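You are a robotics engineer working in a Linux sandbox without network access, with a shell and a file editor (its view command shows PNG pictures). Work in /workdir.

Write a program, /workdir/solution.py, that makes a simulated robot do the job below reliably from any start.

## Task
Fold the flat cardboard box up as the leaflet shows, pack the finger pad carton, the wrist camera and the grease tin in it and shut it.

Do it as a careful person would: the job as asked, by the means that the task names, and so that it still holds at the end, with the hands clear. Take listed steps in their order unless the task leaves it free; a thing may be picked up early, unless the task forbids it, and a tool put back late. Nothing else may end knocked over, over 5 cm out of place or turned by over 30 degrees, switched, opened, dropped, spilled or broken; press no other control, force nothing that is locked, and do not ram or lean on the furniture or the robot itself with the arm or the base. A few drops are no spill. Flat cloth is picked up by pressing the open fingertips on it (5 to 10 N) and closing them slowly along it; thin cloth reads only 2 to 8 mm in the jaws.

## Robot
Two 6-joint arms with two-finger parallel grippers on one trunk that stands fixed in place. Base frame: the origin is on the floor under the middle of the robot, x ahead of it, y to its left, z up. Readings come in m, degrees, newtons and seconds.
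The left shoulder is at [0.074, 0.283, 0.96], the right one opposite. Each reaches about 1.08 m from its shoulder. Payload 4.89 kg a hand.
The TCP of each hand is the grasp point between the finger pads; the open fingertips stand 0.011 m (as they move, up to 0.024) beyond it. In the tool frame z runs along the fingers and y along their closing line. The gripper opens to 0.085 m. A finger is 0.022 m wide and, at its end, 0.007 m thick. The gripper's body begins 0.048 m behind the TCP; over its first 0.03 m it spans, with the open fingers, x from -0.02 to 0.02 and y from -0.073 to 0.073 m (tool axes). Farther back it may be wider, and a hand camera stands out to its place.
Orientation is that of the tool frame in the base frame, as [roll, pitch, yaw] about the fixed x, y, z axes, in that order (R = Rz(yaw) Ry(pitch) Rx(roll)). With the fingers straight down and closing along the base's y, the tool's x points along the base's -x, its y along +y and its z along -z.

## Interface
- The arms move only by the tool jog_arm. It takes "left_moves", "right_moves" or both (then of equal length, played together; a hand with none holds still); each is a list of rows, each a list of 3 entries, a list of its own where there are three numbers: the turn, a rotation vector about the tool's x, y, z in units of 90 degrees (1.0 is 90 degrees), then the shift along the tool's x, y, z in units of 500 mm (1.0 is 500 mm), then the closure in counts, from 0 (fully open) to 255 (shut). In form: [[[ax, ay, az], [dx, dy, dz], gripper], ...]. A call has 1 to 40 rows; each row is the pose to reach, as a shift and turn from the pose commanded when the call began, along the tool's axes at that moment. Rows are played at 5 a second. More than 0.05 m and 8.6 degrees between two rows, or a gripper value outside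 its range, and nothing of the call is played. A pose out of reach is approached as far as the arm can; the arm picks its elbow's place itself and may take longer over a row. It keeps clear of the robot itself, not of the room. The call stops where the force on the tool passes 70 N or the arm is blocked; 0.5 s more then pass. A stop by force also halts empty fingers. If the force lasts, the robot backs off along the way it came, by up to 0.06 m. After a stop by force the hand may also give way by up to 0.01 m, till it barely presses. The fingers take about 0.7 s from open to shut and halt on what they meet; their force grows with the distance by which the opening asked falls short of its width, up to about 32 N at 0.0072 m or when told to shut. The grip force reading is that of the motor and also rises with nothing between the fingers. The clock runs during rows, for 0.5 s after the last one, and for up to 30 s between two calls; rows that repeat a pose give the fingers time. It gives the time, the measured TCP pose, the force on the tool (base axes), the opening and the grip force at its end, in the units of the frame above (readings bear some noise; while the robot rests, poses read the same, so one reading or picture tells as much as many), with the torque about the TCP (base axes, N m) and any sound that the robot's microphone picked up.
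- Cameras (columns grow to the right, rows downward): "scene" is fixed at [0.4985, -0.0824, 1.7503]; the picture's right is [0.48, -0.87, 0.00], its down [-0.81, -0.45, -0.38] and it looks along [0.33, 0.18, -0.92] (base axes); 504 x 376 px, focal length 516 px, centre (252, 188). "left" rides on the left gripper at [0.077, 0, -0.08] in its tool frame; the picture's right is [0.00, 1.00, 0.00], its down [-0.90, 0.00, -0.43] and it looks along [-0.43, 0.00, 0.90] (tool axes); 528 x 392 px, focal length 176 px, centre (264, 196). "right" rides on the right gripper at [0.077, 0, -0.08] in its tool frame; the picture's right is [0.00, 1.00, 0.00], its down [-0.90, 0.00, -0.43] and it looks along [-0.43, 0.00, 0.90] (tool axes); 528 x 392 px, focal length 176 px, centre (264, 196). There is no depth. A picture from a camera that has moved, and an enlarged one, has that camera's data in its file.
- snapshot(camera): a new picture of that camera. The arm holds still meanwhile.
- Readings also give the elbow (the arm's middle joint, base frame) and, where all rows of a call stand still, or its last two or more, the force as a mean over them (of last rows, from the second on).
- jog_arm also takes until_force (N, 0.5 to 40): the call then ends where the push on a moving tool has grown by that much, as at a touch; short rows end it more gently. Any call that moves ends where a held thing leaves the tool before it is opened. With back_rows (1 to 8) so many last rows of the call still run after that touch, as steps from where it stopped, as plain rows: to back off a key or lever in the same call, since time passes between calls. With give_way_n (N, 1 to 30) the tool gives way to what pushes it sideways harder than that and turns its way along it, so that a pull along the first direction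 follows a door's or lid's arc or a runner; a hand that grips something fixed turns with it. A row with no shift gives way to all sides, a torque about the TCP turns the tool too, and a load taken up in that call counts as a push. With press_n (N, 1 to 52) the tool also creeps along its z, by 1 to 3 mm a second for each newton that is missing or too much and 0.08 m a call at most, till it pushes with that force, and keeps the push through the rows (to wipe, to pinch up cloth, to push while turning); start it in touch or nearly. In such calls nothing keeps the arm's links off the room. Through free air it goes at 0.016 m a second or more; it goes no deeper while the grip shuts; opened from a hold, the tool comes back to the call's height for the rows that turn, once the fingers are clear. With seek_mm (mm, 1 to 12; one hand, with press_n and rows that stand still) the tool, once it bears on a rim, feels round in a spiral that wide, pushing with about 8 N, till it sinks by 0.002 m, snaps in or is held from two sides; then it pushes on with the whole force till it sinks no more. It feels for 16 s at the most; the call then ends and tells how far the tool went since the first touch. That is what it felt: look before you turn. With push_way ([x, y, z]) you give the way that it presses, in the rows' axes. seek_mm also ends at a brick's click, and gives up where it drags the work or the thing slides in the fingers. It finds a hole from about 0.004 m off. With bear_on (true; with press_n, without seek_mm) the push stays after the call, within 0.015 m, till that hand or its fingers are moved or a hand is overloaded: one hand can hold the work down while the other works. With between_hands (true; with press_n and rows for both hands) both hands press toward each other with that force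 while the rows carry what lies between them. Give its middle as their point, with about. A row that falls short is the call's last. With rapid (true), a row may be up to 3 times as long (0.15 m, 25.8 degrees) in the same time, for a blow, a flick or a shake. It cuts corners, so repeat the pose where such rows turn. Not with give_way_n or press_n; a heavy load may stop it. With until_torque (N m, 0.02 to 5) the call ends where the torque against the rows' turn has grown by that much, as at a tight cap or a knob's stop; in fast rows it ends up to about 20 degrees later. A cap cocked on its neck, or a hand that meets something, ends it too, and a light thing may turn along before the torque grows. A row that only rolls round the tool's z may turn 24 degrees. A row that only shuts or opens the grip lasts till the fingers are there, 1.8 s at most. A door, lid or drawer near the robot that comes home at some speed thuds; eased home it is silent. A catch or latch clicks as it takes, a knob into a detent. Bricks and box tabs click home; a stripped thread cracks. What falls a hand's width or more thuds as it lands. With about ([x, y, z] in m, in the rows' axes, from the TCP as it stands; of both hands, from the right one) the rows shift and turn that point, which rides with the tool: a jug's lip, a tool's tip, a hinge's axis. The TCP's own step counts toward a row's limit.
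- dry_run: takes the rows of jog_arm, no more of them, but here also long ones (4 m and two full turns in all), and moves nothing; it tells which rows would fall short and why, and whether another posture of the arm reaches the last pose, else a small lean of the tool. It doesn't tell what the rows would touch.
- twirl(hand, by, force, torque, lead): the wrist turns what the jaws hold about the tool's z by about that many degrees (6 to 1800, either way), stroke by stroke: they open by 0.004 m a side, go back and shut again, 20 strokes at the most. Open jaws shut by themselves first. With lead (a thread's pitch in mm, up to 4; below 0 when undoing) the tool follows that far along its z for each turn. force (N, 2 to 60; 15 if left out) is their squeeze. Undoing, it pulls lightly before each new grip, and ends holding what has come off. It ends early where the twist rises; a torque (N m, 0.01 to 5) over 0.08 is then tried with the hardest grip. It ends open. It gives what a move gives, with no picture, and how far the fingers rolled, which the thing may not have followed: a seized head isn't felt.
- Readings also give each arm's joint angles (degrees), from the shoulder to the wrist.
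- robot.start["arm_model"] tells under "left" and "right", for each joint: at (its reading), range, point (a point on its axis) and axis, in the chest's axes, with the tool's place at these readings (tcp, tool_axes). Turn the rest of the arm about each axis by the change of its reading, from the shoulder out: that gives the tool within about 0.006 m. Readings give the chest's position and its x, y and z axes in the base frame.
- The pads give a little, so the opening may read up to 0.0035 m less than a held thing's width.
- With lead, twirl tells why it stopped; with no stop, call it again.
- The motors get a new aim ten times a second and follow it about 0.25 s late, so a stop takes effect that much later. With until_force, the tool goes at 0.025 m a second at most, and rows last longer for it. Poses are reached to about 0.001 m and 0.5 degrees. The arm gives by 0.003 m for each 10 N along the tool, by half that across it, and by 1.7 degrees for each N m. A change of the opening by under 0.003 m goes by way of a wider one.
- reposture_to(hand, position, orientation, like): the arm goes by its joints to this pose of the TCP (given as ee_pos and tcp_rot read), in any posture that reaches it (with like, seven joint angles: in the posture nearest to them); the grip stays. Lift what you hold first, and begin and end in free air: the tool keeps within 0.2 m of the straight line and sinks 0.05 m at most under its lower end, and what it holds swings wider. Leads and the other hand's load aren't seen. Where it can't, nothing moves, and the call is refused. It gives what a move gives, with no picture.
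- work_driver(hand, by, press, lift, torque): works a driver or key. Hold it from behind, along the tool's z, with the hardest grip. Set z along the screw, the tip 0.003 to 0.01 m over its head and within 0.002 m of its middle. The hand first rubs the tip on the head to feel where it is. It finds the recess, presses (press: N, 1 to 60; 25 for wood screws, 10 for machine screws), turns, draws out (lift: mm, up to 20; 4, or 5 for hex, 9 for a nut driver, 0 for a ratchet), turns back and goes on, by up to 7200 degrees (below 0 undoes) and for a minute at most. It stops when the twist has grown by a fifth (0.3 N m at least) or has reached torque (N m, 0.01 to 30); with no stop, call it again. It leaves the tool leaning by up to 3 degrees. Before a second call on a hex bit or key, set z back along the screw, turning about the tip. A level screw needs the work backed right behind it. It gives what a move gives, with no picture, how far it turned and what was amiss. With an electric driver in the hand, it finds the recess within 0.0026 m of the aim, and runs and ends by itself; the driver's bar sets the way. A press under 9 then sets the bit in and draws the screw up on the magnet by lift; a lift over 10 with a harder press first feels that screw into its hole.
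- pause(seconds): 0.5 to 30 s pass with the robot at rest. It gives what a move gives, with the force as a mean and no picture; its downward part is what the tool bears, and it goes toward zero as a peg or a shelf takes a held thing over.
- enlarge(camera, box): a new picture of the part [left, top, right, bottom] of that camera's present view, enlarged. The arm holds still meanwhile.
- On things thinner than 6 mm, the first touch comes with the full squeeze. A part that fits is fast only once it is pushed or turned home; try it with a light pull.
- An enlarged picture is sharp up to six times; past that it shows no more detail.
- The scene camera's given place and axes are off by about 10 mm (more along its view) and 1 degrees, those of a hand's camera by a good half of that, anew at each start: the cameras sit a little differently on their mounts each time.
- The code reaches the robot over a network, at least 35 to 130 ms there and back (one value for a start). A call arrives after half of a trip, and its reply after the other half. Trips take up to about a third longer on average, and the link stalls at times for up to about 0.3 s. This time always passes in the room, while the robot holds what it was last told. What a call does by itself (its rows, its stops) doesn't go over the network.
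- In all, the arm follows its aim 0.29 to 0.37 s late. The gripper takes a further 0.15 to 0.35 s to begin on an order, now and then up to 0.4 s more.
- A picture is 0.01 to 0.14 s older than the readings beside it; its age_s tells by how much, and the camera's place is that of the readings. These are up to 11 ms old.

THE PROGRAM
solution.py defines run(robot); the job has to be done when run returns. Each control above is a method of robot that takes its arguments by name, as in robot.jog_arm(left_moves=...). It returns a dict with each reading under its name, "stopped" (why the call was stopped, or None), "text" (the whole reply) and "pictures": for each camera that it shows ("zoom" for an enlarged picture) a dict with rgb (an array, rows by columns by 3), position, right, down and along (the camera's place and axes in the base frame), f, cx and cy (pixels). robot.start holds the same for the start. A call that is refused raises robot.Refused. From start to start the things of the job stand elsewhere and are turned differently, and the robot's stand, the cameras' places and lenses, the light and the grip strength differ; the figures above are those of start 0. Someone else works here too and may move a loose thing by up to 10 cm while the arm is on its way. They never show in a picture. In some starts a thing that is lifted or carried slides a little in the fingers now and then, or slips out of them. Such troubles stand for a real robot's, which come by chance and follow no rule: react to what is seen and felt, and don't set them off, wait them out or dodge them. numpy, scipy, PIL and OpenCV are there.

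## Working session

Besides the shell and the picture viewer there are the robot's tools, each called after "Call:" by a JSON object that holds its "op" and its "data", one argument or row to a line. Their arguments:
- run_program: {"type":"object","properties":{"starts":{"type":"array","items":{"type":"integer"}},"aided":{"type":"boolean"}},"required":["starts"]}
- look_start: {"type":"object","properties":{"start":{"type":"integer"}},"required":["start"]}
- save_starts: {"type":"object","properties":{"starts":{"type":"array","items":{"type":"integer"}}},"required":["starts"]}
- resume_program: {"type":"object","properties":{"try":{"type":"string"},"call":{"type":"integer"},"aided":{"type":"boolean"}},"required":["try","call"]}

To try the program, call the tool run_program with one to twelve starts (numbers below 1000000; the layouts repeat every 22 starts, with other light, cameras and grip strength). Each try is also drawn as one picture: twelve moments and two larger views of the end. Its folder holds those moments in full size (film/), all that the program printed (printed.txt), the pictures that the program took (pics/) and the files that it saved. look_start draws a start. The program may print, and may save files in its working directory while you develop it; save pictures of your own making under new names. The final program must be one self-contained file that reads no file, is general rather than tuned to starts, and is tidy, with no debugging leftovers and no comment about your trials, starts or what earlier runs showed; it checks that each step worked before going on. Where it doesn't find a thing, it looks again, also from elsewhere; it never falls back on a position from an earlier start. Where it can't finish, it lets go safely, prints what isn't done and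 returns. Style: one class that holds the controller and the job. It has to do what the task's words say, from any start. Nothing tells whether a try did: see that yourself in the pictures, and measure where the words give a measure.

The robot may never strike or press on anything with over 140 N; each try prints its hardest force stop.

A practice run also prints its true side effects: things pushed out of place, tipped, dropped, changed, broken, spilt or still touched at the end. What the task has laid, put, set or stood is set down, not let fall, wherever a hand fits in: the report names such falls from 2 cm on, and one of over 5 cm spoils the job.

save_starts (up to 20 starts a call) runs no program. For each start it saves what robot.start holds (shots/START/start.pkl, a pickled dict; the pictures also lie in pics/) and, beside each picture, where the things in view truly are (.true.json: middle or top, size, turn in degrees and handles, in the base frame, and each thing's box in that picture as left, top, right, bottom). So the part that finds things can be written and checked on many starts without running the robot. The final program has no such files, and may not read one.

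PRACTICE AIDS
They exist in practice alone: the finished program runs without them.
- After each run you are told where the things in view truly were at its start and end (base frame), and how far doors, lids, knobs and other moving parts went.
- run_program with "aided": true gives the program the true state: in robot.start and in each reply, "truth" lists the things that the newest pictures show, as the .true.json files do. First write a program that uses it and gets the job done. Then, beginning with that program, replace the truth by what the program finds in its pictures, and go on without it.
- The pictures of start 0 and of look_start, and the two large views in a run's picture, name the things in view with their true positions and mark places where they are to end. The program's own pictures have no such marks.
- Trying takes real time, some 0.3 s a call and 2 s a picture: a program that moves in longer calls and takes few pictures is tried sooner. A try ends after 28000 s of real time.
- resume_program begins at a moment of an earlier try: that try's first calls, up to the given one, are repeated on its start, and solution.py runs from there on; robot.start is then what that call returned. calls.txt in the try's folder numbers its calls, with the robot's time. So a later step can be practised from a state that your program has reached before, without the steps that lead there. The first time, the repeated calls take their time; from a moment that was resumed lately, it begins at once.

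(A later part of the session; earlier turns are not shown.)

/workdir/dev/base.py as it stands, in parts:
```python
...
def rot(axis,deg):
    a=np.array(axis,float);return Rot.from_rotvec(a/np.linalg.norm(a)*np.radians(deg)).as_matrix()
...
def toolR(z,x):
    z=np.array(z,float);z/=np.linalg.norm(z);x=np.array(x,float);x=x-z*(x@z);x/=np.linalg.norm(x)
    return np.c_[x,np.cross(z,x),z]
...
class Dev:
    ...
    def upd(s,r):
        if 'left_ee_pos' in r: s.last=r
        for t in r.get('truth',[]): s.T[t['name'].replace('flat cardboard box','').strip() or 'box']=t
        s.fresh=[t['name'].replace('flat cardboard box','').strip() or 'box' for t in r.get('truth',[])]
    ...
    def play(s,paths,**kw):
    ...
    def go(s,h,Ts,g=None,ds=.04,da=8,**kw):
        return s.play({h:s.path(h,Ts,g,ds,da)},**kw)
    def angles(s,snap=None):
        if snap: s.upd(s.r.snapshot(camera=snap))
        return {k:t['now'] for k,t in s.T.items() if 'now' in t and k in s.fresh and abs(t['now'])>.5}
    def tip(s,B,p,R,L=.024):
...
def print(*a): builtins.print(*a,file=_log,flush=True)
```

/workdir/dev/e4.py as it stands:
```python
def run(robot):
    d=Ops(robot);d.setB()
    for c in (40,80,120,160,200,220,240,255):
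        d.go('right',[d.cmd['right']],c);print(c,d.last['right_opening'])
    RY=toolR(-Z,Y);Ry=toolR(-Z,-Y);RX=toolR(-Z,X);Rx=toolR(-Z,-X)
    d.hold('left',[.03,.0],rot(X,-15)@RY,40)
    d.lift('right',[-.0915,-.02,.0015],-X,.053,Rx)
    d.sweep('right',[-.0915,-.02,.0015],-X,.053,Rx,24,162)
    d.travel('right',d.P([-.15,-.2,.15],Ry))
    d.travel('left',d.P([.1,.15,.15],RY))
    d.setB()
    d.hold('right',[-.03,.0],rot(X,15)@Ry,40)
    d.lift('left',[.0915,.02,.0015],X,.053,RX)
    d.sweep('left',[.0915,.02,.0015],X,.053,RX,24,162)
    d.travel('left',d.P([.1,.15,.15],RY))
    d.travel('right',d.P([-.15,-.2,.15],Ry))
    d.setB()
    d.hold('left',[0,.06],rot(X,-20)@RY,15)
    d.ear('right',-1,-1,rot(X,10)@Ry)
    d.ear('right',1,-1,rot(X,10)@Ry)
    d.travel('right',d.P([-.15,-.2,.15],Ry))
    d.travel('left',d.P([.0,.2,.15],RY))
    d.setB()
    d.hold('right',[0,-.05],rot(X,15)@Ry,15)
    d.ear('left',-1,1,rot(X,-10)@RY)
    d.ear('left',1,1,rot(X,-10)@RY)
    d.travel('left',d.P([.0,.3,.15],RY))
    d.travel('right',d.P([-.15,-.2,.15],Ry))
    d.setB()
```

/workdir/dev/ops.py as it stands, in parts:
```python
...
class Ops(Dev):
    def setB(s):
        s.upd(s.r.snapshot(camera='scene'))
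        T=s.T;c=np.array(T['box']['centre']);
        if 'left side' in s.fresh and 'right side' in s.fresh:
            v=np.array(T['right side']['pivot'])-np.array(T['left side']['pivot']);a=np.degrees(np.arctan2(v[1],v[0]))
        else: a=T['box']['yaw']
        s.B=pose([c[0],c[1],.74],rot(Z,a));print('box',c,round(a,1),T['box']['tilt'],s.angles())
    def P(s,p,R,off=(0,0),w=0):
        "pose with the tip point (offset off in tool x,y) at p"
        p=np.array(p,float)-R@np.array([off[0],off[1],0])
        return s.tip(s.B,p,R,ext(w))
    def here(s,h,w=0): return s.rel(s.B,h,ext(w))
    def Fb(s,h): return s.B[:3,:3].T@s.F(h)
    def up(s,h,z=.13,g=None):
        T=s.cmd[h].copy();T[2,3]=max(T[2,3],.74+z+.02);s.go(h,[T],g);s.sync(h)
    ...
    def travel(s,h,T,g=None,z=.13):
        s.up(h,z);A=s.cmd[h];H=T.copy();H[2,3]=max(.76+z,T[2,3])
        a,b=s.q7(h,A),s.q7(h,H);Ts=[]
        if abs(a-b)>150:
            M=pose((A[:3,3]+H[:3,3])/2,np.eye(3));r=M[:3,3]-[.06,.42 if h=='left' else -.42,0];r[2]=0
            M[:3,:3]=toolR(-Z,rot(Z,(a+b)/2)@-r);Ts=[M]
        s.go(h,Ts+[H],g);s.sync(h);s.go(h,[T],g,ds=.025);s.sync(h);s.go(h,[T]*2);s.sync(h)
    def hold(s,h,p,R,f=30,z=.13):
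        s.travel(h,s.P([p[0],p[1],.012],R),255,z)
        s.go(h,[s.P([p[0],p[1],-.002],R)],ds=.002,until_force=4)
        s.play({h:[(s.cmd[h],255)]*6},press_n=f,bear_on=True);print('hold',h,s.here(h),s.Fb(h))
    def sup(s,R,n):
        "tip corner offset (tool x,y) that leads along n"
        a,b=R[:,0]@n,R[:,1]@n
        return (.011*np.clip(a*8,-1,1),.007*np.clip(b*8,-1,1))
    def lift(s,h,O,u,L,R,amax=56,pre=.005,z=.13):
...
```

```bash
cd /workdir
cat >> dev/ops.py <<'E'
    def cnt(s,w): return float(np.clip(255*(1-w/.0853),0,255))
    def roll(s,h,R,x=0):
        O=np.array([x,-.0865,.0015]);u=-Y;sg=np.sign(R[:,1]@Y)
        Rt=rot(X,15)@R
        def at(a,gap=0):
            t=np.radians(a);d=np.cos(t)*u+np.sin(t)*Z;n=-np.sin(t)*u+np.cos(t)*Z
            return s.P(O+d*.1-n*(.0015+gap)-Z*.005,Rt,(0,.007*sg))
        s.travel(h,at(15,.0),255,.1)
        for lo,hi in((15,50),(50,75),(75,95)):
            s.go(h,[at(a) for a in np.linspace(lo,hi,10)]);print('raise',hi,s.here(h),s.Fb(h),s.angles(h))
        H=np.array([x,-.0835,.055]);w=.044;r=.04
        def over(b,w):
            t=np.radians(b);d=np.cos(t)*Z+np.sin(t)*Y;n=-np.sin(t)*Z+np.cos(t)*Y
            Rb=rot(X,15*np.clip((90-b)/60,0,1))@R
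            return s.P(H+d*(r+.003)-n*.003,Rb,(0,sg*(w/2+.007*np.clip((100-b)/20,0,1))),w)
        s.go(h,[over(30,0)],ds=.005);print('over',s.here(h),s.Fb(h),s.angles(h))
        s.play({h:[(over(30+k,w*k/8),s.cnt(w*min(1,(k+1)/8))) for k in range(1,9)]})
        for lo,hi in((40,70),(70,95),(95,115),(115,130)):
            s.go(h,[over(b,w) for b in np.linspace(lo,hi,8)]);print('over',hi,s.here(h,w),s.Fb(h),s.angles(h))
        s.r.snapshot(camera='scene')
        for w,z in ((.036,.025),(.028,.021),(.02,.018),(.014,.018),(.008,.018),(0,.018)):
            T=s.P([x,-.0885+max(w,.0095)/2,z],R,(0,0),w)
            r_=s.go(h,[T]*3,s.cnt(w));print('pinch',w,s.last[h+'_opening'],s.last[h+'_grip_force'],s.Fb(h),s.angles(h),[l for l in r_['text'].split('\n') if 'sound' in l or 'hear' in l or 'click' in l])
        s.go(h,[T],s.cnt(.03));print('open',s.angles(h));s.up(h,.1)
E
cat > dev/e7.py <<'E'
def run(robot):
    d=Ops(robot);d.grip={'left':255,'right':255};d.setB()
    RY=toolR(-Z,Y);Ry=toolR(-Z,-Y);RX=toolR(-Z,X);Rx=toolR(-Z,-X)
    d.hold('left',[0,.04],rot(X,-20)@RY,30)
    for sx,R in((-1,Rx),(1,Rx)):
        R=rot(X,15)@R
        d.travel('right',d.P([sx*.13,-.05,.035],R,(0,0)),z=.09)
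        d.go('right',[d.P([sx*.102,-.05,.035],R),d.P([sx*.13,-.05,.035],R)],ds=.004);print(d.angles('right'))
    d.lift('right',[0,-.0865,.0015],-Y,.11,Ry,amax=45,pre=.004)
    d.roll('right',Rx)
    d.travel('right',d.P([-.15,-.2,.15],Ry))
    d.travel('left',d.P([.0,.3,.15],RY))
    d.setB()
E
cat dev/base.py dev/ops.py dev/e7.py > solution.py
```

```text
(no output)
```

Call:
{"op": "resume_program", "data": {
  "try": "013_start17",
  "call": 135,
  "aided": true
}}

```text
start 17: the program ran to its end; ended at 329 s after 75 calls; force stops 0; side effects: none; picture: runs/014_start17/film.png
truly, at the start (base frame, m): flat cardboard box middle [0.655, 0.044, 0.741], turned 50.0 degrees; finger pad carton middle [0.868, -0.116, 0.75], turned -63.0 degrees; flat cardboard box inside top [0.654, 0.045, 0.743], turned 50.0 degrees; wrist camera middle [0.845, -0.232, 0.749], turned -42.0 degrees; grease tin middle [0.924, 0.017, 0.749], turned 163.0 degrees; flat cardboard box right back ear middle [0.645, 0.207, 0.741], turned to 0.0 degrees (shut 90.0, open 0.0); flat cardboard box right lid wing middle [0.552, 0.271, 0.741], turned to 0.0 degrees (shut 90.0, open 0.0); flat cardboard box right side middle [0.731, 0.135, 0.741], turned to 0.0 degrees (shut 90.0, open 0.0); box leaflet middle [0.965, 0.3, 0.873], turned -55.0 degrees; flat cardboard box back wall middle [0.568, 0.117, 0.741], turned to -0.0 degrees (shut 90.0, open 0.0); flat cardboard box left front ear middle [0.665, -0.118, 0.741], turned to -0.0 degrees (shut 90.0, open 0.0); flat cardboard box lid middle [0.485, 0.187, 0.741], turned to 0.0 degrees (shut 90.0, open 0.0); flat cardboard box left side middle [0.579, -0.046, 0.741], turned to -0.0 degrees (shut 90.0, open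 0.0); flat cardboard box lid flap middle [0.406, 0.253, 0.741], turned to 0.0 degrees (shut 90.0, open 0.0); flat cardboard box left back ear middle [0.493, 0.026, 0.741], turned to 0.0 degrees (shut 90.0, open 0.0); flat cardboard box right front ear middle [0.817, 0.062, 0.741], turned to -0.0 degrees (shut 90.0, open 0.0)
truly, at the end (base frame, m): flat cardboard box middle [0.665, 0.041, 0.741], turned 50.0 degrees; finger pad carton middle [0.865, -0.111, 0.75], turned -64.0 degrees; flat cardboard box inside top [0.664, 0.042, 0.743], turned 50.0 degrees; wrist camera middle [0.845, -0.232, 0.749], turned -42.0 degrees; grease tin middle [0.924, 0.017, 0.749], turned 163.0 degrees; flat cardboard box lid flap middle [0.416, 0.249, 0.741], turned to 0.0 degrees (shut 90.0, open 0.0); flat cardboard box lid middle [0.495, 0.183, 0.742], turned to -0.2 degrees (shut 90.0, open 0.0); flat cardboard box left front ear middle [0.687, -0.067, 0.774], turned to 85.5 degrees (shut 90.0, open 0.0); flat cardboard box right lid wing middle [0.561, 0.267, 0.742], turned to 0.0 degrees (shut 90.0, open 0.0); flat cardboard box left lid wing middle [0.424, 0.102, 0.742], turned to -0.0 degrees (shut 90.0, open 0.0); flat cardboard box inner wall middle [0.798, -0.07, 0.742], turned to -0.0 degrees (shut 90.0, open 0.0); flat cardboard box wall top middle [0.775, -0.051, 0.742], turned to -0.0 degrees (shut 90.0, open 0.0); flat cardboard box front wall middle [0.752, -0.032, 0.742], turned to 0.0 degrees (shut 90.0, open 0.0); flat cardboard box left side middle [0.603, -0.034, 0.768], turned to 77.7 degrees (shut 90.0, open 0.0); flat cardboard box back wall middle [0.578, 0.113, 0.742], turned to 0.1 degrees (shut 90.0, open 0.0); flat cardboard box left back ear middle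 [0.554, 0.044, 0.774], turned to 81.4 degrees (shut 90.0, open 0.0)
truly, parts that move: flat cardboard box right back ear turns from 90 (shut) to 0 (open) degrees: 0 at the start, -29.6 to 159.2 on the way, 82.5 at the end; flat cardboard box right lid wing turns from 90 (shut) to 0 (open) degrees: 0 at the start, 0 to 0 on the way, 0 at the end; flat cardboard box right side turns from 90 (shut) to 0 (open) degrees: 0 at the start, 0 to 148 on the way, 78.3 at the end; flat cardboard box back wall turns from 90 (shut) to 0 (open) degrees: -0 at the start, -0 to 0.3 on the way, 0.1 at the end; flat cardboard box left front ear turns from 90 (shut) to 0 (open) degrees: -0 at the start, -29.4 to 164.8 on the way, 85.5 at the end; flat cardboard box lid turns from 90 (shut) to 0 (open) degrees: 0 at the start, -0.3 to 0 on the way, -0.2 at the end; flat cardboard box left side turns from 90 (shut) to 0 (open) degrees: -0 at the start, -0 to 148 on the way, 77.7 at the end; flat cardboard box lid flap turns from 90 (shut) to 0 (open) degrees: 0 at the start, 0 to 0 on the way, 0 at the end
```

```bash
cd /workdir; cat > tools/lg.sh <<'E'
d=$(ls -d /workdir/runs/* | tail -1); echo $d; grep -v 'as was asked' $d/log.txt | sed "s/'//g; s/left /L/g; s/right /R/g; s/front ear/fe/g; s/back ear/be/g; s/ wall//g; s/lid wing/wing/g; s/: /:/g" | cut -c1-260; tail -1 $d/calls.txt
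E
sh tools/lg.sh
```

```text
/workdir/runs/014_start17
box [0.661 0.044 0.741] 50.0 0 {Lfe:85.7, Lside:67.0, Rbe:82.6}
hold L[0.0002 0.0376 0.0059] [-0.2423 11.0232 27.7   ]
{Lfe:85.6, Lside:77.8, Rbe:82.6, Lbe:81.5, Rside:66.5, Rfe:84.0}
{Lfe:85.6, Lside:77.8, Rbe:82.6, Lbe:81.5, Rside:78.4, Rfe:84.0}
table 0.019590395810162135 [-2.3211  1.0548  4.6   ]
 edge [ 0.0015 -0.2029  0.0193] [0.1109 1.2679 5.1   ]
 lifted [ 0.0006 -0.1732  0.093 ] [ 0.1409 -0.0123  0.9   ] {Lfe:85.6, Lside:77.8, Rbe:82.5, Lbe:81.5, Rside:78.4, Rfe:84.0}
 released {Lfe:85.6, Lside:77.8, Rbe:82.5, Lbe:81.5, Rside:78.4, Rfe:84.0}
raise 50 [-0.0007 -0.1591  0.0702] [-0.1655 -0.2694  0.5   ] {Lfe:85.6, Lside:77.8, Rbe:82.5, Lbe:81.5, Rside:78.4, Rfe:84.0}
raise 75 [-0.0005 -0.1214  0.0907] [-0.3707 -0.1805  0.1   ] {Lfe:85.6, Lside:77.7, Rbe:82.5, Lbe:81.5, Rside:78.4, Rfe:84.0}
raise 95 [-0.0005 -0.0871  0.0945] [-0.6155  0.2668 -0.3   ] {Lfe:85.6, Lside:77.7, Rbe:82.5, Lbe:81.5, Rside:78.4, Rfe:84.0}
over [-0.0011 -0.0721  0.0918] [-0.0766 -0.0643 -0.3   ] {Lfe:85.6, Lside:77.7, Rbe:82.5, Lbe:81.5, Rside:78.3, Rfe:84.0}
over 70 [-0.0008 -0.0737  0.07  ] [-0.1382 -0.7687  0.8   ] {Lfe:85.6, Lside:77.7, Rbe:82.5, Lbe:81.5, Rside:78.3, Rfe:83.9}
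over 95 [-0.0008 -0.0652  0.0545] [-0.8576 -0.0669 -0.5   ] {Lfe:85.6, Lside:77.7, Rbe:82.5, Lbe:81.5, Rside:78.3, Rfe:83.9}
over 115 [-0.0007 -0.0664  0.0394] [ 0.8849 -0.4323 -0.1   ] {Lfe:85.6, Lside:77.7, Rbe:82.5, Lbe:81.5, Rside:78.3, Rfe:83.9}
over 130 [-0.0009 -0.0713  0.0294] [-0.5635  0.0493  0.3   ] {Lfe:85.6, Lside:77.7, Rbe:82.5, Lbe:81.5, Rside:78.3, Rfe:83.9}
pinch 0.036 0.0361 0.0 [-0.1955  1.0108  0.2   ] {Lfe:85.6, Lside:77.7, Rbe:82.5, Lbe:81.5, Rside:78.3, Rfe:83.9} []
pinch 0.028 0.028 0.0 [ 0.2641  1.3965 -0.7   ] {Lfe:85.6, Lside:77.7, Rbe:82.5, Lbe:81.5, Rside:78.3, Rfe:83.9} []
pinch 0.02 0.0203 0.0 [-0.2175 -0.052   0.6   ] {Lfe:85.6, Lside:77.7, Rbe:82.5, Lbe:81.5, Rside:78.3, Rfe:83.9} []
pinch 0.014 0.0139 0.1 [0.8946 0.4896 1.1   ] {Lfe:85.6, Lside:77.7, Rbe:82.5, Lbe:81.5, Rside:78.3, Rfe:83.9} []
pinch 0.008 0.0079 0.0 [-0.037  -0.4226 -0.3   ] {Lfe:85.6, Lside:77.7, Rbe:82.5, Lbe:81.5, Rside:78.3, Rfe:83.9} []
pinch 0 0.0 33.0 [-0.2545 -0.4746 -0.7   ] {Lfe:85.6, Lside:77.7, Rbe:82.5, Lbe:81.5, Rside:78.3, Rfe:83.9} []
open {Lfe:85.5, Lside:77.7, Rbe:82.5, Lbe:81.5, Rside:78.3, Rfe:83.9}
box [0.665 0.041 0.741] 50.0 0 {Lfe:85.5, Lside:77.7, Lbe:81.4}
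210 328.9 s snapshot
```

```bash
cd /workdir; python3 - <<'E'
s=open('dev/ops.py').read()
s=s.replace("press_n=f,bear_on=True)","press_n=f,bear_on=True,push_way=(R.T@-Z).tolist())")
open('dev/ops.py','w').write(s)
s=open('dev/e7.py').read()
s=s.replace("d.lift('right',[0,-.0865","d.setB();d.lift('right',[-.07,-.0865").replace("-Y,.11,Ry","-Y,.111,Ry")
open('dev/e7.py','w').write(s)
s=open('dev/base.py').read()
s=s.replace("        return {k:t['now']","""        if snap and getattr(s,'all',0):
            f=set(s.fresh)
            for c in {'scene','left','right'}-{snap}: s.upd(s.r.snapshot(camera=c));f|=set(s.fresh)
            s.fresh=f
        return {k:t['now']""")
open('dev/base.py','w').write(s)
E
sed -i "s/d.lift('right',\[-.07/d.all=1;d.lift('right',[-.07/" dev/e7.py
cat dev/base.py dev/ops.py dev/e7.py > solution.py
```

```text
(no output)
```

Call:
{"op": "resume_program", "data": {
  "try": "013_start17",
  "call": 135,
  "aided": true
}}

```text
start 17: the program ran to its end; ended at 333 s after 110 calls; force stops 0; side effects: none; picture: runs/015_start17/film.png
truly, at the start (base frame, m): flat cardboard box middle [0.655, 0.044, 0.741], turned 50.0 degrees; finger pad carton middle [0.868, -0.116, 0.75], turned -63.0 degrees; flat cardboard box inside top [0.654, 0.045, 0.743], turned 50.0 degrees; wrist camera middle [0.845, -0.232, 0.749], turned -42.0 degrees; grease tin middle [0.924, 0.017, 0.749], turned 163.0 degrees; flat cardboard box right back ear middle [0.645, 0.207, 0.741], turned to 0.0 degrees (shut 90.0, open 0.0); flat cardboard box right lid wing middle [0.552, 0.271, 0.741], turned to 0.0 degrees (shut 90.0, open 0.0); flat cardboard box right side middle [0.731, 0.135, 0.741], turned to 0.0 degrees (shut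 90.0, open 0.0); box leaflet middle [0.965, 0.3, 0.873], turned -55.0 degrees; flat cardboard box back wall middle [0.568, 0.117, 0.741], turned to -0.0 degrees (shut 90.0, open 0.0); flat cardboard box left front ear middle [0.665, -0.118, 0.741], turned to -0.0 degrees (shut 90.0, open 0.0); flat cardboard box lid middle [0.485, 0.187, 0.741], turned to 0.0 degrees (shut 90.0, open 0.0); flat cardboard box left side middle [0.579, -0.046, 0.741], turned to -0.0 degrees (shut 90.0, open 0.0); flat cardboard box lid flap middle [0.406, 0.253, 0.741], turned to 0.0 degrees (shut 90.0, open 0.0); flat cardboard box left back ear middle [0.493, 0.026, 0.741], turned to 0.0 degrees (shut 90.0, open 0.0); flat cardboard box right front ear middle [0.817, 0.062, 0.741], turned to -0.0 degrees (shut 90.0, open 0.0)
truly, at the end (base frame, m): flat cardboard box middle [0.662, 0.043, 0.741], turned 50.0 degrees; finger pad carton middle [0.868, -0.116, 0.75], turned -63.0 degrees; flat cardboard box inside top [0.66, 0.045, 0.743], turned 50.0 degrees; wrist camera middle [0.845, -0.232, 0.749], turned -42.0 degrees; grease tin middle [0.924, 0.017, 0.749], turned 163.0 degrees; flat cardboard box lid flap middle [0.413, 0.253, 0.741], turned to 0.0 degrees (shut 90.0, open 0.0); flat cardboard box lid middle [0.492, 0.186, 0.742], turned to -0.2 degrees (shut 90.0, open 0.0); flat cardboard box left front ear middle [0.683, -0.064, 0.774], turned to 85.6 degrees (shut 90.0, open 0.0); flat cardboard box left lid wing middle [0.42, 0.106, 0.742], turned to -0.0 degrees (shut 90.0, open 0.0); flat cardboard box right lid wing middle [0.559, 0.271, 0.742], turned to -0.0 degrees (shut 90.0, open 0.0); flat cardboard box inner wall middle [0.793, -0.068, 0.742], turned to -0.6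 degrees (shut 90.0, open 0.0); flat cardboard box wall top middle [0.771, -0.049, 0.742], turned to -0.6 degrees (shut 90.0, open 0.0); flat cardboard box front wall middle [0.748, -0.03, 0.742], turned to 0.6 degrees (shut 90.0, open 0.0); flat cardboard box back wall middle [0.575, 0.116, 0.742], turned to 0.2 degrees (shut 90.0, open 0.0); flat cardboard box left side middle [0.599, -0.031, 0.768], turned to 77.7 degrees (shut 90.0, open 0.0); flat cardboard box left back ear middle [0.55, 0.047, 0.774], turned to 81.5 degrees (shut 90.0, open 0.0)
truly, parts that move: flat cardboard box right back ear turns from 90 (shut) to 0 (open) degrees: 0 at the start, 0 to 82.6 on the way, 82.5 at the end; flat cardboard box right lid wing turns from 90 (shut) to 0 (open) degrees: 0 at the start, 0 to 0 on the way, -0 at the end; flat cardboard box right side turns from 90 (shut) to 0 (open) degrees: 0 at the start, 0 to 78.4 on the way, 78.3 at the end; flat cardboard box back wall turns from 90 (shut) to 0 (open) degrees: -0 at the start, -0 to 0.3 on the way, 0.2 at the end; flat cardboard box left front ear turns from 90 (shut) to 0 (open) degrees: -0 at the start, -0 to 85.7 on the way, 85.6 at the end; flat cardboard box lid turns from 90 (shut) to 0 (open) degrees: 0 at the start, -0.3 to 0 on the way, -0.2 at the end; flat cardboard box left side turns from 90 (shut) to 0 (open) degrees: -0 at the start, -0 to 77.8 on the way, 77.7 at the end; flat cardboard box lid flap turns from 90 (shut) to 0 (open) degrees: 0 at the start, 0 to 0 on the way, 0 at the end
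```

```bash
cd /workdir; sh tools/lg.sh
```

```text
/workdir/runs/015_start17
box [0.661 0.044 0.741] 50.0 0 {Lfe:85.7, Lside:67.0, Rbe:82.6}
hold L[-0.0003  0.0401  0.006 ] [-1.8404  6.5493 28.9   ]
{Lfe:85.7, Lside:77.8, Rbe:82.6, Lbe:81.5, Rside:66.5, Rfe:84.0}
{Lfe:85.7, Lside:77.8, Rbe:82.6, Lbe:81.5, Rside:78.4, Rfe:84.0}
box [0.661 0.043 0.741] 50.3 0 {Lfe:85.7, Lside:77.8, Rbe:82.6, Lbe:81.5, Rside:78.4, Rfe:84.0}
table -0.00011000645087361552 [-1.1003  0.3864  2.2   ]
 edge [-0.0705 -0.2105  0.0006] [ -0.5927 -14.006   -0.6   ]
 lifted [-0.071  -0.1734  0.0751] [-0.0901 -0.2047  0.1   ] {Lfe:85.6, inner:-0.6, top:-0.6, front:0.7, Lside:77.8, Rbe:82.6, Lbe:81.5, Rside:78.4, Rfe:84.0}
 released {Lfe:85.6, inner:-0.6, top:-0.6, front:0.7, Lside:77.8, Rbe:82.6, Lbe:81.5, Rside:78.4, Rfe:84.0}
raise 50 [-0.0007 -0.159   0.0709] [-0.2931  0.6664  0.3   ] {Lfe:85.6, inner:-0.6, top:-0.6, front:0.7, Lside:77.7, Rbe:82.6, Lbe:81.5, Rside:78.4, Rfe:84.0}
raise 75 [-0.0002 -0.1211  0.0906] [-0.2816  0.0262  0.5   ] {Lfe:85.6, inner:-0.6, top:-0.6, front:0.7, Lside:77.7, Rbe:82.6, Lbe:81.5, Rside:78.3, Rfe:84.0}
raise 95 [-0.0009 -0.0875  0.0939] [0.2063 0.691  0.    ] {Lfe:85.6, inner:-0.6, top:-0.6, front:0.7, Lside:77.7, Rbe:82.6, Lbe:81.5, Rside:78.3, Rfe:84.0}
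over [-0.0007 -0.0718  0.0922] [0.4617 0.3831 0.2   ] {Lfe:85.6, inner:-0.6, top:-0.6, front:0.7, Lside:77.7, Rbe:82.6, Lbe:81.5, Rside:78.3, Rfe:84.0}
over 70 [-0.0004 -0.0741  0.0702] [-0.1392  0.7941  0.5   ] {Lfe:85.6, inner:-0.6, top:-0.6, front:0.7, Lside:77.7, Rbe:82.5, Lbe:81.5, Rside:78.3, Rfe:84.0}
over 95 [-0.0009 -0.065   0.0538] [-0.1146  0.2947  0.1   ] {Lfe:85.6, inner:-0.6, top:-0.6, front:0.7, Lside:77.7, Rbe:82.5, Lbe:81.5, Rside:78.3, Rfe:84.0}
over 115 [-0.0004 -0.0665  0.0402] [ 1.7553  0.5469 -0.7   ] {Lfe:85.6, inner:-0.6, top:-0.6, front:0.7, Lside:77.7, Rbe:82.5, Lbe:81.5, Rside:78.3, Rfe:84.0}
over 130 [-0.0006 -0.0716  0.0294] [-0.2063 -0.691   1.    ] {Lfe:85.6, inner:-0.6, top:-0.6, front:0.7, Lside:77.7, Rbe:82.5, Lbe:81.5, Rside:78.3, Rfe:84.0}
pinch 0.036 0.0359 0.0 [ 0.1146 -0.2947 -0.6   ] {Lfe:85.6, inner:-0.6, top:-0.6, front:0.7, Lside:77.7, Rbe:82.5, Lbe:81.5, Rside:78.3, Rfe:84.0} []
pinch 0.028 0.0281 0.1 [ 1.0496 -0.1686 -0.2   ] {Lfe:85.6, inner:-0.6, top:-0.6, front:0.7, Lside:77.7, Rbe:82.5, Lbe:81.5, Rside:78.3, Rfe:84.0} []
pinch 0.02 0.0199 0.0 [-0.9349 -0.1261 -0.7   ] {Lfe:85.6, inner:-0.6, top:-0.6, front:0.7, Lside:77.7, Rbe:82.5, Lbe:81.5, Rside:78.3, Rfe:84.0} []
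pinch 0.014 0.0139 0.0 [-0.0639  0.077  -0.3   ] {Lfe:85.6, inner:-0.6, top:-0.6, front:0.7, Lside:77.7, Rbe:82.5, Lbe:81.5, Rside:78.3, Rfe:84.0} []
pinch 0.008 0.0075 0.3 [-1.0103  0.5911 -0.6   ] {Lfe:85.6, inner:-0.6, top:-0.6, front:0.7, Lside:77.7, Rbe:82.5, Lbe:81.5, Rside:78.3, Rfe:84.0} []
pinch 0 0.0 32.4 [-0.5502  0.1932  0.2   ] {Lfe:85.6, inner:-0.6, top:-0.6, front:0.7, Lside:77.7, Rbe:82.5, Lbe:81.5, Rside:78.3, Rfe:84.0} []
open {Lfe:85.6, inner:-0.6, top:-0.6, front:0.7, Lside:77.7, Rbe:82.5, Lbe:81.5, Rside:78.3, Rfe:84.0}
box [0.662 0.043 0.741] 50.0 0 {Lfe:85.6, inner:-0.6, top:-0.6, front:0.6, Lside:77.7, Rbe:82.5, Lbe:81.5}
245 333.4 s snapshot
```

```bash
cd /workdir; grep -n snapshot runs/015_start17/calls.txt | head -5; cat > dev/e8.py <<'E'
def run(robot):
    d=Ops(robot);d.grip={'left':255,'right':255};d.setB();s=d;h='right'
    RY=toolR(-Z,Y);Ry=toolR(-Z,-Y);RX=toolR(-Z,X);Rx=toolR(-Z,-X)
    d.all=1
    for p,n,R,pre in ((np.array([-.07,-.1965,0]),Y,Ry,.003),(np.array([-.0915,-.128,0]),X,Rx,.005)):
        off=s.sup(R,n);P=lambda p:s.P(p,R,off)
        s.travel(h,P(p-n*.008+Z*.008),255,.1)
        s.go(h,[P(p-n*.008-Z*.002)],ds=.002,until_force=3);z0=s.here(h)[2];print('table',z0,s.Fb(h))
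        q=p+n*pre+Z*(z0-.0006)
        s.go(h,[P(q)],ds=.003);print(' edge',s.here(h),s.Fb(h))
        L=-.0865-q[1]
        def at(a):
            t=np.radians(a);return P(q+Y*L*(1-np.cos(t))+Z*L*np.sin(t))
        for a in range(0,48,6):
            s.go(h,[at(a+k) for k in (1.5,3,4.5,6)]);print(a+6,s.here(h),s.Fb(h),{k:v for k,v in s.angles(h).items() if 'wall' in k})
        T=s.cmd[h].copy();T[:3,3]-=s.B[:3,:3]@n*.04;s.go(h,[T],ds=.008);print(s.angles(h))
E
cat dev/base.py dev/ops.py dev/e8.py > solution.py
```

```text
1:1 0.1 s snapshot
23:23 37.8 s snapshot
25:25 39.6 s snapshot
28:28 49.2 s snapshot
30:30 52.2 s snapshot
```

```bash
cd /workdir; sed -n '133,172p' runs/015_start17/calls.txt | tr '\n' ';'
```

```text
133 227.5 s jog_arm;134 228.6 s jog_arm;135 227.6 s snapshot;136 227.7 s snapshot;137 228.6 s jog_arm;138 230.7 s jog_arm;139 232.4 s jog_arm;140 233.6 s jog_arm;141 235.3 s jog_arm;142 237.2 s jog_arm;143 238.1 s jog_arm;144 241.3 s jog_arm;145 242.6 s jog_arm;146 243.8 s jog_arm;147 247.4 s jog_arm;148 247.4 s snapshot;149 248.6 s jog_arm;150 251.0 s jog_arm;151 252.3 s jog_arm;152 253.4 s jog_arm;153 257.1 s jog_arm;154 257.1 s snapshot;155 257.2 s snapshot;156 258.6 s jog_arm;157 261.7 s jog_arm;158 263.4 s jog_arm;159 264.5 s jog_arm;160 266.6 s jog_arm;161 268.3 s jog_arm;162 274.9 s jog_arm;163 274.9 s snapshot;164 275.0 s snapshot;165 275.1 s snapshot;166 277.2 s jog_arm;167 277.3 s snapshot;168 277.4 s snapshot;169 277.5 s snapshot;170 278.5 s jog_arm;171 281.6 s jog_arm;172 283.1 s jog_arm;
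```

Call:
{"op": "resume_program", "data": {
  "try": "015_start17",
  "call": 155,
  "aided": true
}}

```text
start 17: the program ran to its end; ended at 311 s after 85 calls; force stops 0; side effects: spares mailer is still touched; picture: runs/016_start17/film.png
truly, at the start (base frame, m): flat cardboard box middle [0.655, 0.044, 0.741], turned 50.0 degrees; finger pad carton middle [0.868, -0.116, 0.75], turned -63.0 degrees; flat cardboard box inside top [0.654, 0.045, 0.743], turned 50.0 degrees; wrist camera middle [0.845, -0.232, 0.749], turned -42.0 degrees; grease tin middle [0.924, 0.017, 0.749], turned 163.0 degrees; flat cardboard box right back ear middle [0.645, 0.207, 0.741], turned to 0.0 degrees (shut 90.0, open 0.0); flat cardboard box right lid wing middle [0.552, 0.271, 0.741], turned to 0.0 degrees (shut 90.0, open 0.0); flat cardboard box right side middle [0.731, 0.135, 0.741], turned to 0.0 degrees (shut 90.0, open 0.0); box leaflet middle [0.965, 0.3, 0.873], turned -55.0 degrees; flat cardboard box back wall middle [0.568, 0.117, 0.741], turned to -0.0 degrees (shut 90.0, open 0.0); flat cardboard box left front ear middle [0.665, -0.118, 0.741], turned to -0.0 degrees (shut 90.0, open 0.0); flat cardboard box lid middle [0.485, 0.187, 0.741], turned to 0.0 degrees (shut 90.0, open 0.0); flat cardboard box left side middle [0.579, -0.046, 0.741], turned to -0.0 degrees (shut 90.0, open 0.0); flat cardboard box lid flap middle [0.406, 0.253, 0.741], turned to 0.0 degrees (shut 90.0, open 0.0); flat cardboard box left back ear middle [0.493, 0.026, 0.741], turned to 0.0 degrees (shut 90.0, open 0.0); flat cardboard box right front ear middle [0.817, 0.062, 0.741], turned to -0.0 degrees (shut 90.0, open 0.0)
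truly, at the end (base frame, m): flat cardboard box middle [0.664, 0.045, 0.741], turned 51.0 degrees; finger pad carton middle [0.868, -0.116, 0.75], turned -63.0 degrees; flat cardboard box inside top [0.662, 0.046, 0.743], turned 51.0 degrees; wrist camera middle [0.845, -0.232, 0.749], turned -42.0 degrees; grease tin middle [0.924, 0.017, 0.749], turned 163.0 degrees; flat cardboard box back wall middle [0.575, 0.116, 0.742], turned to 0.3 degrees (shut 90.0, open 0.0); flat cardboard box right back ear middle [0.639, 0.153, 0.773], turned to 82.5 degrees (shut 90.0, open 0.0); flat cardboard box left back ear middle [0.552, 0.046, 0.773], turned to 81.5 degrees (shut 90.0, open 0.0); flat cardboard box left front ear middle [0.687, -0.062, 0.774], turned to 85.5 degrees (shut 90.0, open 0.0); flat cardboard box right side middle [0.724, 0.12, 0.768], turned to 78.3 degrees (shut 90.0, open 0.0); flat cardboard box left side middle [0.603, -0.031, 0.768], turned to 77.7 degrees (shut 90.0, open 0.0); flat cardboard box right front ear middle [0.774, 0.044, 0.773], turned to 84.0 degrees (shut 90.0, open 0.0); flat cardboard box front wall middle [0.752, -0.027, 0.742], turned to 0.1 degrees (shut 90.0, open 0.0); flat cardboard box wall top middle [0.775, -0.045, 0.742], turned to 0.1 degrees (shut 90.0, open 0.0); flat cardboard box inner wall middle [0.798, -0.064, 0.742], turned to -0.1 degrees (shut 90.0, open 0.0); flat cardboard box lid middle [0.491, 0.184, 0.742], turned to -0.3 degrees (shut 90.0, open 0.0)
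truly, parts that move: flat cardboard box right back ear turns from 90 (shut) to 0 (open) degrees: 0 at the start, 0 to 82.6 on the way, 82.5 at the end; flat cardboard box right lid wing turns from 90 (shut) to 0 (open) degrees: 0 at the start, 0 to 0 on the way, -0 at the end; flat cardboard box right side turns from 90 (shut) to 0 (open) degrees: 0 at the start, 0 to 78.4 on the way, 78.3 at the end; flat cardboard box back wall turns from 90 (shut) to 0 (open) degrees: -0 at the start, -0 to 0.3 on the way, 0.3 at the end; flat cardboard box left front ear turns from 90 (shut) to 0 (open) degrees: -0 at the start, -0 to 85.7 on the way, 85.5 at the end; flat cardboard box lid turns from 90 (shut) to 0 (open) degrees: 0 at the start, -0.3 to 0 on the way, -0.3 at the end; flat cardboard box left side turns from 90 (shut) to 0 (open) degrees: -0 at the start, -0 to 77.8 on the way, 77.7 at the end; flat cardboard box lid flap turns from 90 (shut) to 0 (open) degrees: 0 at the start, 0 to 0 on the way, 0 at the end
```

```bash
cd /workdir; sh tools/lg.sh
```

```text
/workdir/runs/016_start17
box [0.661 0.043 0.741] 50.3 0 {Rside:78.4, Rfe:84.0, Rbe:82.6, Lbe:81.5, Lside:77.8, Lfe:85.7}
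table -9.494480981281361e-06 [ 0.2276 -1.3705  1.    ]
 edge [-0.07   -0.2104  0.0006] [  0.4077 -13.1759   0.4   ]
6 [-0.0702 -0.2087  0.0115] [ -0.6402 -12.2262   0.6   ] {front:2.7, top:3.3, inner:2.9}
12 [-0.0703 -0.2062  0.0229] [-0.519  -9.3968  0.7   ] {front:4.8, top:7.2, inner:6.8}
18 [-0.0704 -0.203   0.033 ] [-2.3611 -8.5863  0.7   ] {front:7.2, top:10.3, inner:9.7}
24 [-0.0704 -0.1982  0.0444] [-0.9611 -6.5151  2.    ] {front:10.9, top:12.8, inner:12.0}
30 [-0.071  -0.193   0.0537] [-0.4339 -5.4279  0.9   ] {front:14.3, top:14.6, inner:13.6}
36 [-0.0705 -0.1844  0.0623] [-0.0262 -0.2816 -0.5   ] {front:0.7, top:-0.7, inner:-0.7}
42 [-0.0698 -0.1777  0.0713] [ 0.8711  0.203  -0.1   ] {front:0.7, top:-0.7, inner:-0.7}
48 [-0.0695 -0.169   0.0791] [-0.1768  1.1527  0.3   ] {front:0.7, top:-0.7, inner:-0.7}
{Rside:78.4, Rfe:84.0, Rbe:82.6, Lbe:81.5, Lside:77.7, Lfe:85.6, front:0.7, top:-0.7, inner:-0.7}
table -0.00010989674285255546 [1.0757 0.113  1.5   ]
 edge [-0.1002 -0.1293 -0.0001] [-9.1709 -1.6325  3.    ]
6 [-0.0994 -0.1292  0.002 ] [-5.4082 -2.4086 -1.8   ] {front:2.9}
12 [-0.0981 -0.1276  0.0077] [ 0.1785 -0.3717  0.8   ] {}
18 [-0.0977 -0.1262  0.0122] [-0.37    0.6026  0.2   ] {}
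24 [-0.0979 -0.1246  0.0162] [ 0.1032  0.3455 -0.4   ] {}
30 [-0.0981 -0.1234  0.0205] [-0.1392  0.7941 -0.2   ] {}
36 [-0.0977 -0.1206  0.0235] [-0.5371  0.334  -0.1   ] {}
42 [-0.0978 -0.1178  0.0267] [ 0.3848  0.3193 -0.4   ] {}
48 [-0.0971 -0.1146  0.0301] [-0.614   0.2702  0.7   ] {}
{Rside:78.3, Rfe:84.0, Rbe:82.5, Lbe:81.5, Lside:77.7, Lfe:85.5}
240 311.1 s snapshot
```

```bash
cd /workdir
python3 - <<'E'
s=open('dev/ops.py').read()
a=s.index("        Rt=rot(X,15)@R");b=s.index("        H=np.array([x,-.0835")
s=s[:a]+'''        def at(a):
            t=np.radians(a);d=np.cos(t)*u+np.sin(t)*Z;tl=25-10*a/90;Rt=rot(X,tl)@R
            return s.P(O+d*.108+Rt[:,2]*.012+u*.0015,Rt,(0,.007*sg))
        T=at(10);T[:3,3]+=s.B[:3,:3]@u*.012
        s.travel(h,T,255,.05)
        for lo,hi in((10,25),(25,40),(40,60),(60,80),(80,100)):
            s.go(h,[at(a) for a in np.linspace(lo,hi,8)]);print('raise',hi,s.here(h),s.Fb(h),s.angles(h))
'''+s[b:]
open('dev/ops.py','w').write(s)
E
cat > dev/e8.py <<'E'
def run(robot):
    d=Ops(robot);d.grip={'left':255,'right':255};d.setB();s=d;h='right'
    RY=toolR(-Z,Y);Ry=toolR(-Z,-Y);RX=toolR(-Z,X);Rx=toolR(-Z,-X)
    d.all=1
    d.lift('right',[-.075,-.143,.0015],-Y,.054,Ry,amax=75,pre=.005)
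    d.roll('right',Rx,-.05)
    d.travel('right',d.P([-.15,-.2,.15],Ry))
    d.travel('left',d.P([.0,.3,.15],RY))
    d.setB()
E
cat dev/base.py dev/ops.py dev/e8.py > solution.py
```

```text
(no output)
```

Call:
{"op": "resume_program", "data": {
  "try": "015_start17",
  "call": 155,
  "aided": true
}}

```text
start 17: the program ran to its end; ended at 339 s after 99 calls; force stops 0; side effects: none; picture: runs/017_start17/film.png
truly, at the start (base frame, m): flat cardboard box middle [0.655, 0.044, 0.741], turned 50.0 degrees; finger pad carton middle [0.868, -0.116, 0.75], turned -63.0 degrees; flat cardboard box inside top [0.654, 0.045, 0.743], turned 50.0 degrees; wrist camera middle [0.845, -0.232, 0.749], turned -42.0 degrees; grease tin middle [0.924, 0.017, 0.749], turned 163.0 degrees; flat cardboard box right back ear middle [0.645, 0.207, 0.741], turned to 0.0 degrees (shut 90.0, open 0.0); flat cardboard box right lid wing middle [0.552, 0.271, 0.741], turned to 0.0 degrees (shut 90.0, open 0.0); flat cardboard box right side middle [0.731, 0.135, 0.741], turned to 0.0 degrees (shut 90.0, open 0.0); box leaflet middle [0.965, 0.3, 0.873], turned -55.0 degrees; flat cardboard box back wall middle [0.568, 0.117, 0.741], turned to -0.0 degrees (shut 90.0, open 0.0); flat cardboard box left front ear middle [0.665, -0.118, 0.741], turned to -0.0 degrees (shut 90.0, open 0.0); flat cardboard box lid middle [0.485, 0.187, 0.741], turned to 0.0 degrees (shut 90.0, open 0.0); flat cardboard box left side middle [0.579, -0.046, 0.741], turned to -0.0 degrees (shut 90.0, open 0.0); flat cardboard box lid flap middle [0.406, 0.253, 0.741], turned to 0.0 degrees (shut 90.0, open 0.0); flat cardboard box left back ear middle [0.493, 0.026, 0.741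], turned to 0.0 degrees (shut 90.0, open 0.0); flat cardboard box right front ear middle [0.817, 0.062, 0.741], turned to -0.0 degrees (shut 90.0, open 0.0)
truly, at the end (base frame, m): flat cardboard box middle [0.662, 0.044, 0.741], turned 50.0 degrees; finger pad carton middle [0.868, -0.116, 0.75], turned -63.0 degrees; flat cardboard box inside top [0.66, 0.045, 0.743], turned 50.0 degrees; wrist camera middle [0.845, -0.232, 0.749], turned -42.0 degrees; grease tin middle [0.924, 0.017, 0.749], turned 163.0 degrees; flat cardboard box lid flap middle [0.414, 0.253, 0.741], turned to 0.0 degrees (shut 90.0, open 0.0); flat cardboard box lid middle [0.493, 0.186, 0.742], turned to -0.2 degrees (shut 90.0, open 0.0); flat cardboard box left front ear middle [0.682, -0.064, 0.774], turned to 85.7 degrees (shut 90.0, open 0.0); flat cardboard box left lid wing middle [0.421, 0.106, 0.742], turned to -0.0 degrees (shut 90.0, open 0.0); flat cardboard box right lid wing middle [0.559, 0.271, 0.742], turned to -0.0 degrees (shut 90.0, open 0.0); flat cardboard box inner wall middle [0.79, -0.065, 0.756], turned to 28.5 degrees (shut 90.0, open 0.0); flat cardboard box wall top middle [0.771, -0.049, 0.742], turned to 4.0 degrees (shut 90.0, open 0.0); flat cardboard box front wall middle [0.748, -0.03, 0.742], turned to 0.1 degrees (shut 90.0, open 0.0); flat cardboard box back wall middle [0.575, 0.117, 0.742], turned to 0.1 degrees (shut 90.0, open 0.0); flat cardboard box left side middle [0.599, -0.031, 0.768], turned to 77.4 degrees (shut 90.0, open 0.0); flat cardboard box left back ear middle [0.55, 0.047, 0.774], turned to 81.5 degrees (shut 90.0, open 0.0)
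truly, parts that move: flat cardboard box right back ear turns from 90 (shut) to 0 (open) degrees: 0 at the start, 0 to 82.6 on the way, 82.5 at the end; flat cardboard box right lid wing turns from 90 (shut) to 0 (open) degrees: 0 at the start, 0 to 0 on the way, -0 at the end; flat cardboard box right side turns from 90 (shut) to 0 (open) degrees: 0 at the start, 0 to 78.4 on the way, 78.3 at the end; flat cardboard box back wall turns from 90 (shut) to 0 (open) degrees: -0 at the start, -0 to 0.3 on the way, 0.1 at the end; flat cardboard box left front ear turns from 90 (shut) to 0 (open) degrees: -0 at the start, -0 to 89.8 on the way, 85.7 at the end; flat cardboard box lid turns from 90 (shut) to 0 (open) degrees: 0 at the start, -0.3 to 0 on the way, -0.2 at the end; flat cardboard box left side turns from 90 (shut) to 0 (open) degrees: -0 at the start, -0 to 77.8 on the way, 77.4 at the end; flat cardboard box lid flap turns from 90 (shut) to 0 (open) degrees: 0 at the start, 0 to 0 on the way, 0 at the end
```

```bash
cd /workdir; sh tools/lg.sh
```

```text
/workdir/runs/017_start17
box [0.661 0.043 0.741] 50.3 0 {Rside:78.4, Rfe:84.0, Rbe:82.6, Lbe:81.5, Lside:77.8, Lfe:85.7}
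table -1.0043020251111062e-05 [-0.524   0.4748  1.    ]
 edge [-0.0752 -0.2082  0.0001] [  0.5371 -12.5488   0.    ]
 lifted [-0.0753 -0.1672  0.0469] [-0.3258 -2.7393  1.7   ] {Rside:78.4, Rfe:84.0, Rbe:82.6, Lbe:81.5, Lside:77.8, Lfe:85.6, front:2.5, top:15.3, inner:61.0}
 released {Rside:78.4, Rfe:84.0, Rbe:82.6, Lbe:81.5, Lside:77.8, Lfe:85.6, top:4.2, inner:28.6}
raise 25 [-0.0498 -0.1888  0.0331] [ 0.4339 -0.6795 -0.6   ] {Rside:78.4, Rfe:84.0, Rbe:82.6, Lbe:81.5, Lside:77.7, Lfe:85.6, front:6.6, top:7.1, inner:35.5}
raise 40 [-0.0501 -0.1744  0.0573] [0. 0. 1.] {Rside:78.4, Rfe:84.0, Rbe:82.6, Lbe:81.5, Lside:77.7, Lfe:85.6, top:4.0, inner:28.6}
raise 60 [-0.0504 -0.1461  0.0812] [-0.5371  0.334  -0.2   ] {Rside:78.3, Rfe:84.0, Rbe:82.6, Lbe:81.5, Lside:77.7, Lfe:85.6, top:4.0, inner:28.6}
raise 80 [-0.0507 -0.1112  0.0948] [-0.2292  0.5895  0.9   ] {Rside:78.3, Rfe:84.0, Rbe:82.6, Lbe:81.5, Lside:77.7, Lfe:85.6, top:4.0, inner:28.5}
raise 100 [-0.0514 -0.0738  0.0949] [ 0.7679 -0.1425 -0.7   ] {Rside:78.3, Rfe:84.0, Rbe:82.6, Lbe:81.5, Lside:77.7, Lfe:85.6, top:4.0, inner:28.5}
over [-0.0518 -0.0725  0.0915] [-0.3831  0.4617  0.7   ] {Rside:78.3, Rfe:84.0, Rbe:82.6, Lbe:81.5, Lside:77.7, Lfe:85.6, top:4.0, inner:28.5}
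over 70 [-0.0504 -0.0736  0.0702] [ 0.6517 -0.6287  0.1   ] {Rside:78.3, Rfe:84.0, Rbe:82.5, Lbe:81.5, Lside:77.7, Lfe:85.6, top:4.0, inner:28.5}
over 95 [-0.0505 -0.0653  0.0535] [-0.3962  0.3209 -0.3   ] {Rside:78.3, Rfe:84.0, Rbe:82.5, Lbe:81.5, Lside:77.7, Lfe:87.2, top:4.0, inner:28.5}
over 115 [-0.0506 -0.066   0.0392] [-0.0917 -0.9857  0.1   ] {Rside:78.3, Rfe:84.0, Rbe:82.5, Lbe:81.5, Lside:77.6, Lfe:86.7, top:4.0, inner:28.5}
over 130 [-0.0516 -0.0716  0.0291] [-0.2194 -0.8318  0.4   ] {Rside:78.3, Rfe:84.0, Rbe:82.5, Lbe:81.5, Lside:77.6, Lfe:85.7, top:4.0, inner:28.5}
pinch 0.036 0.0361 0.1 [ 0.0622 -0.858  -0.3   ] {Rside:78.3, Rfe:84.0, Rbe:82.5, Lbe:81.5, Lside:77.6, Lfe:85.7, top:4.0, inner:28.5} []
pinch 0.028 0.0281 0.0 [-0.2816  0.0262 -0.2   ] {Rside:78.3, Rfe:84.0, Rbe:82.5, Lbe:81.5, Lside:77.6, Lfe:85.7, top:4.0, inner:28.5} []
pinch 0.02 0.0199 0.0 [ 0.0115 -0.6402  0.7   ] {Rside:78.3, Rfe:84.0, Rbe:82.5, Lbe:81.5, Lside:77.6, Lfe:85.7, top:4.0, inner:28.5} []
pinch 0.014 0.0141 0.1 [ 0.0639 -0.077   0.5   ] {Rside:78.3, Rfe:84.0, Rbe:82.5, Lbe:81.5, Lside:77.6, Lfe:85.7, top:4.0, inner:28.5} []
pinch 0.008 0.0077 0.1 [-0.691   0.2063  0.6   ] {Rside:78.3, Rfe:84.0, Rbe:82.5, Lbe:81.5, Lside:77.3, Lfe:86.1, top:4.0, inner:28.5} []
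pinch 0 0.0032 35.5 [1.3426 5.2723 1.7   ] {Rside:78.3, Rfe:84.0, Rbe:82.5, Lbe:81.5, Lside:77.2, Lfe:89.8, top:4.0, inner:28.5} []
open {Rside:78.3, Rfe:84.0, Rbe:82.5, Lbe:81.5, Lside:77.4, Lfe:85.7, top:4.0, inner:28.5}
box [0.662 0.044 0.741] 50.0 0 {Rbe:82.5, Lbe:81.5, Lside:77.4, Lfe:85.7, top:4.0, inner:28.5}
254 339.0 s snapshot
```

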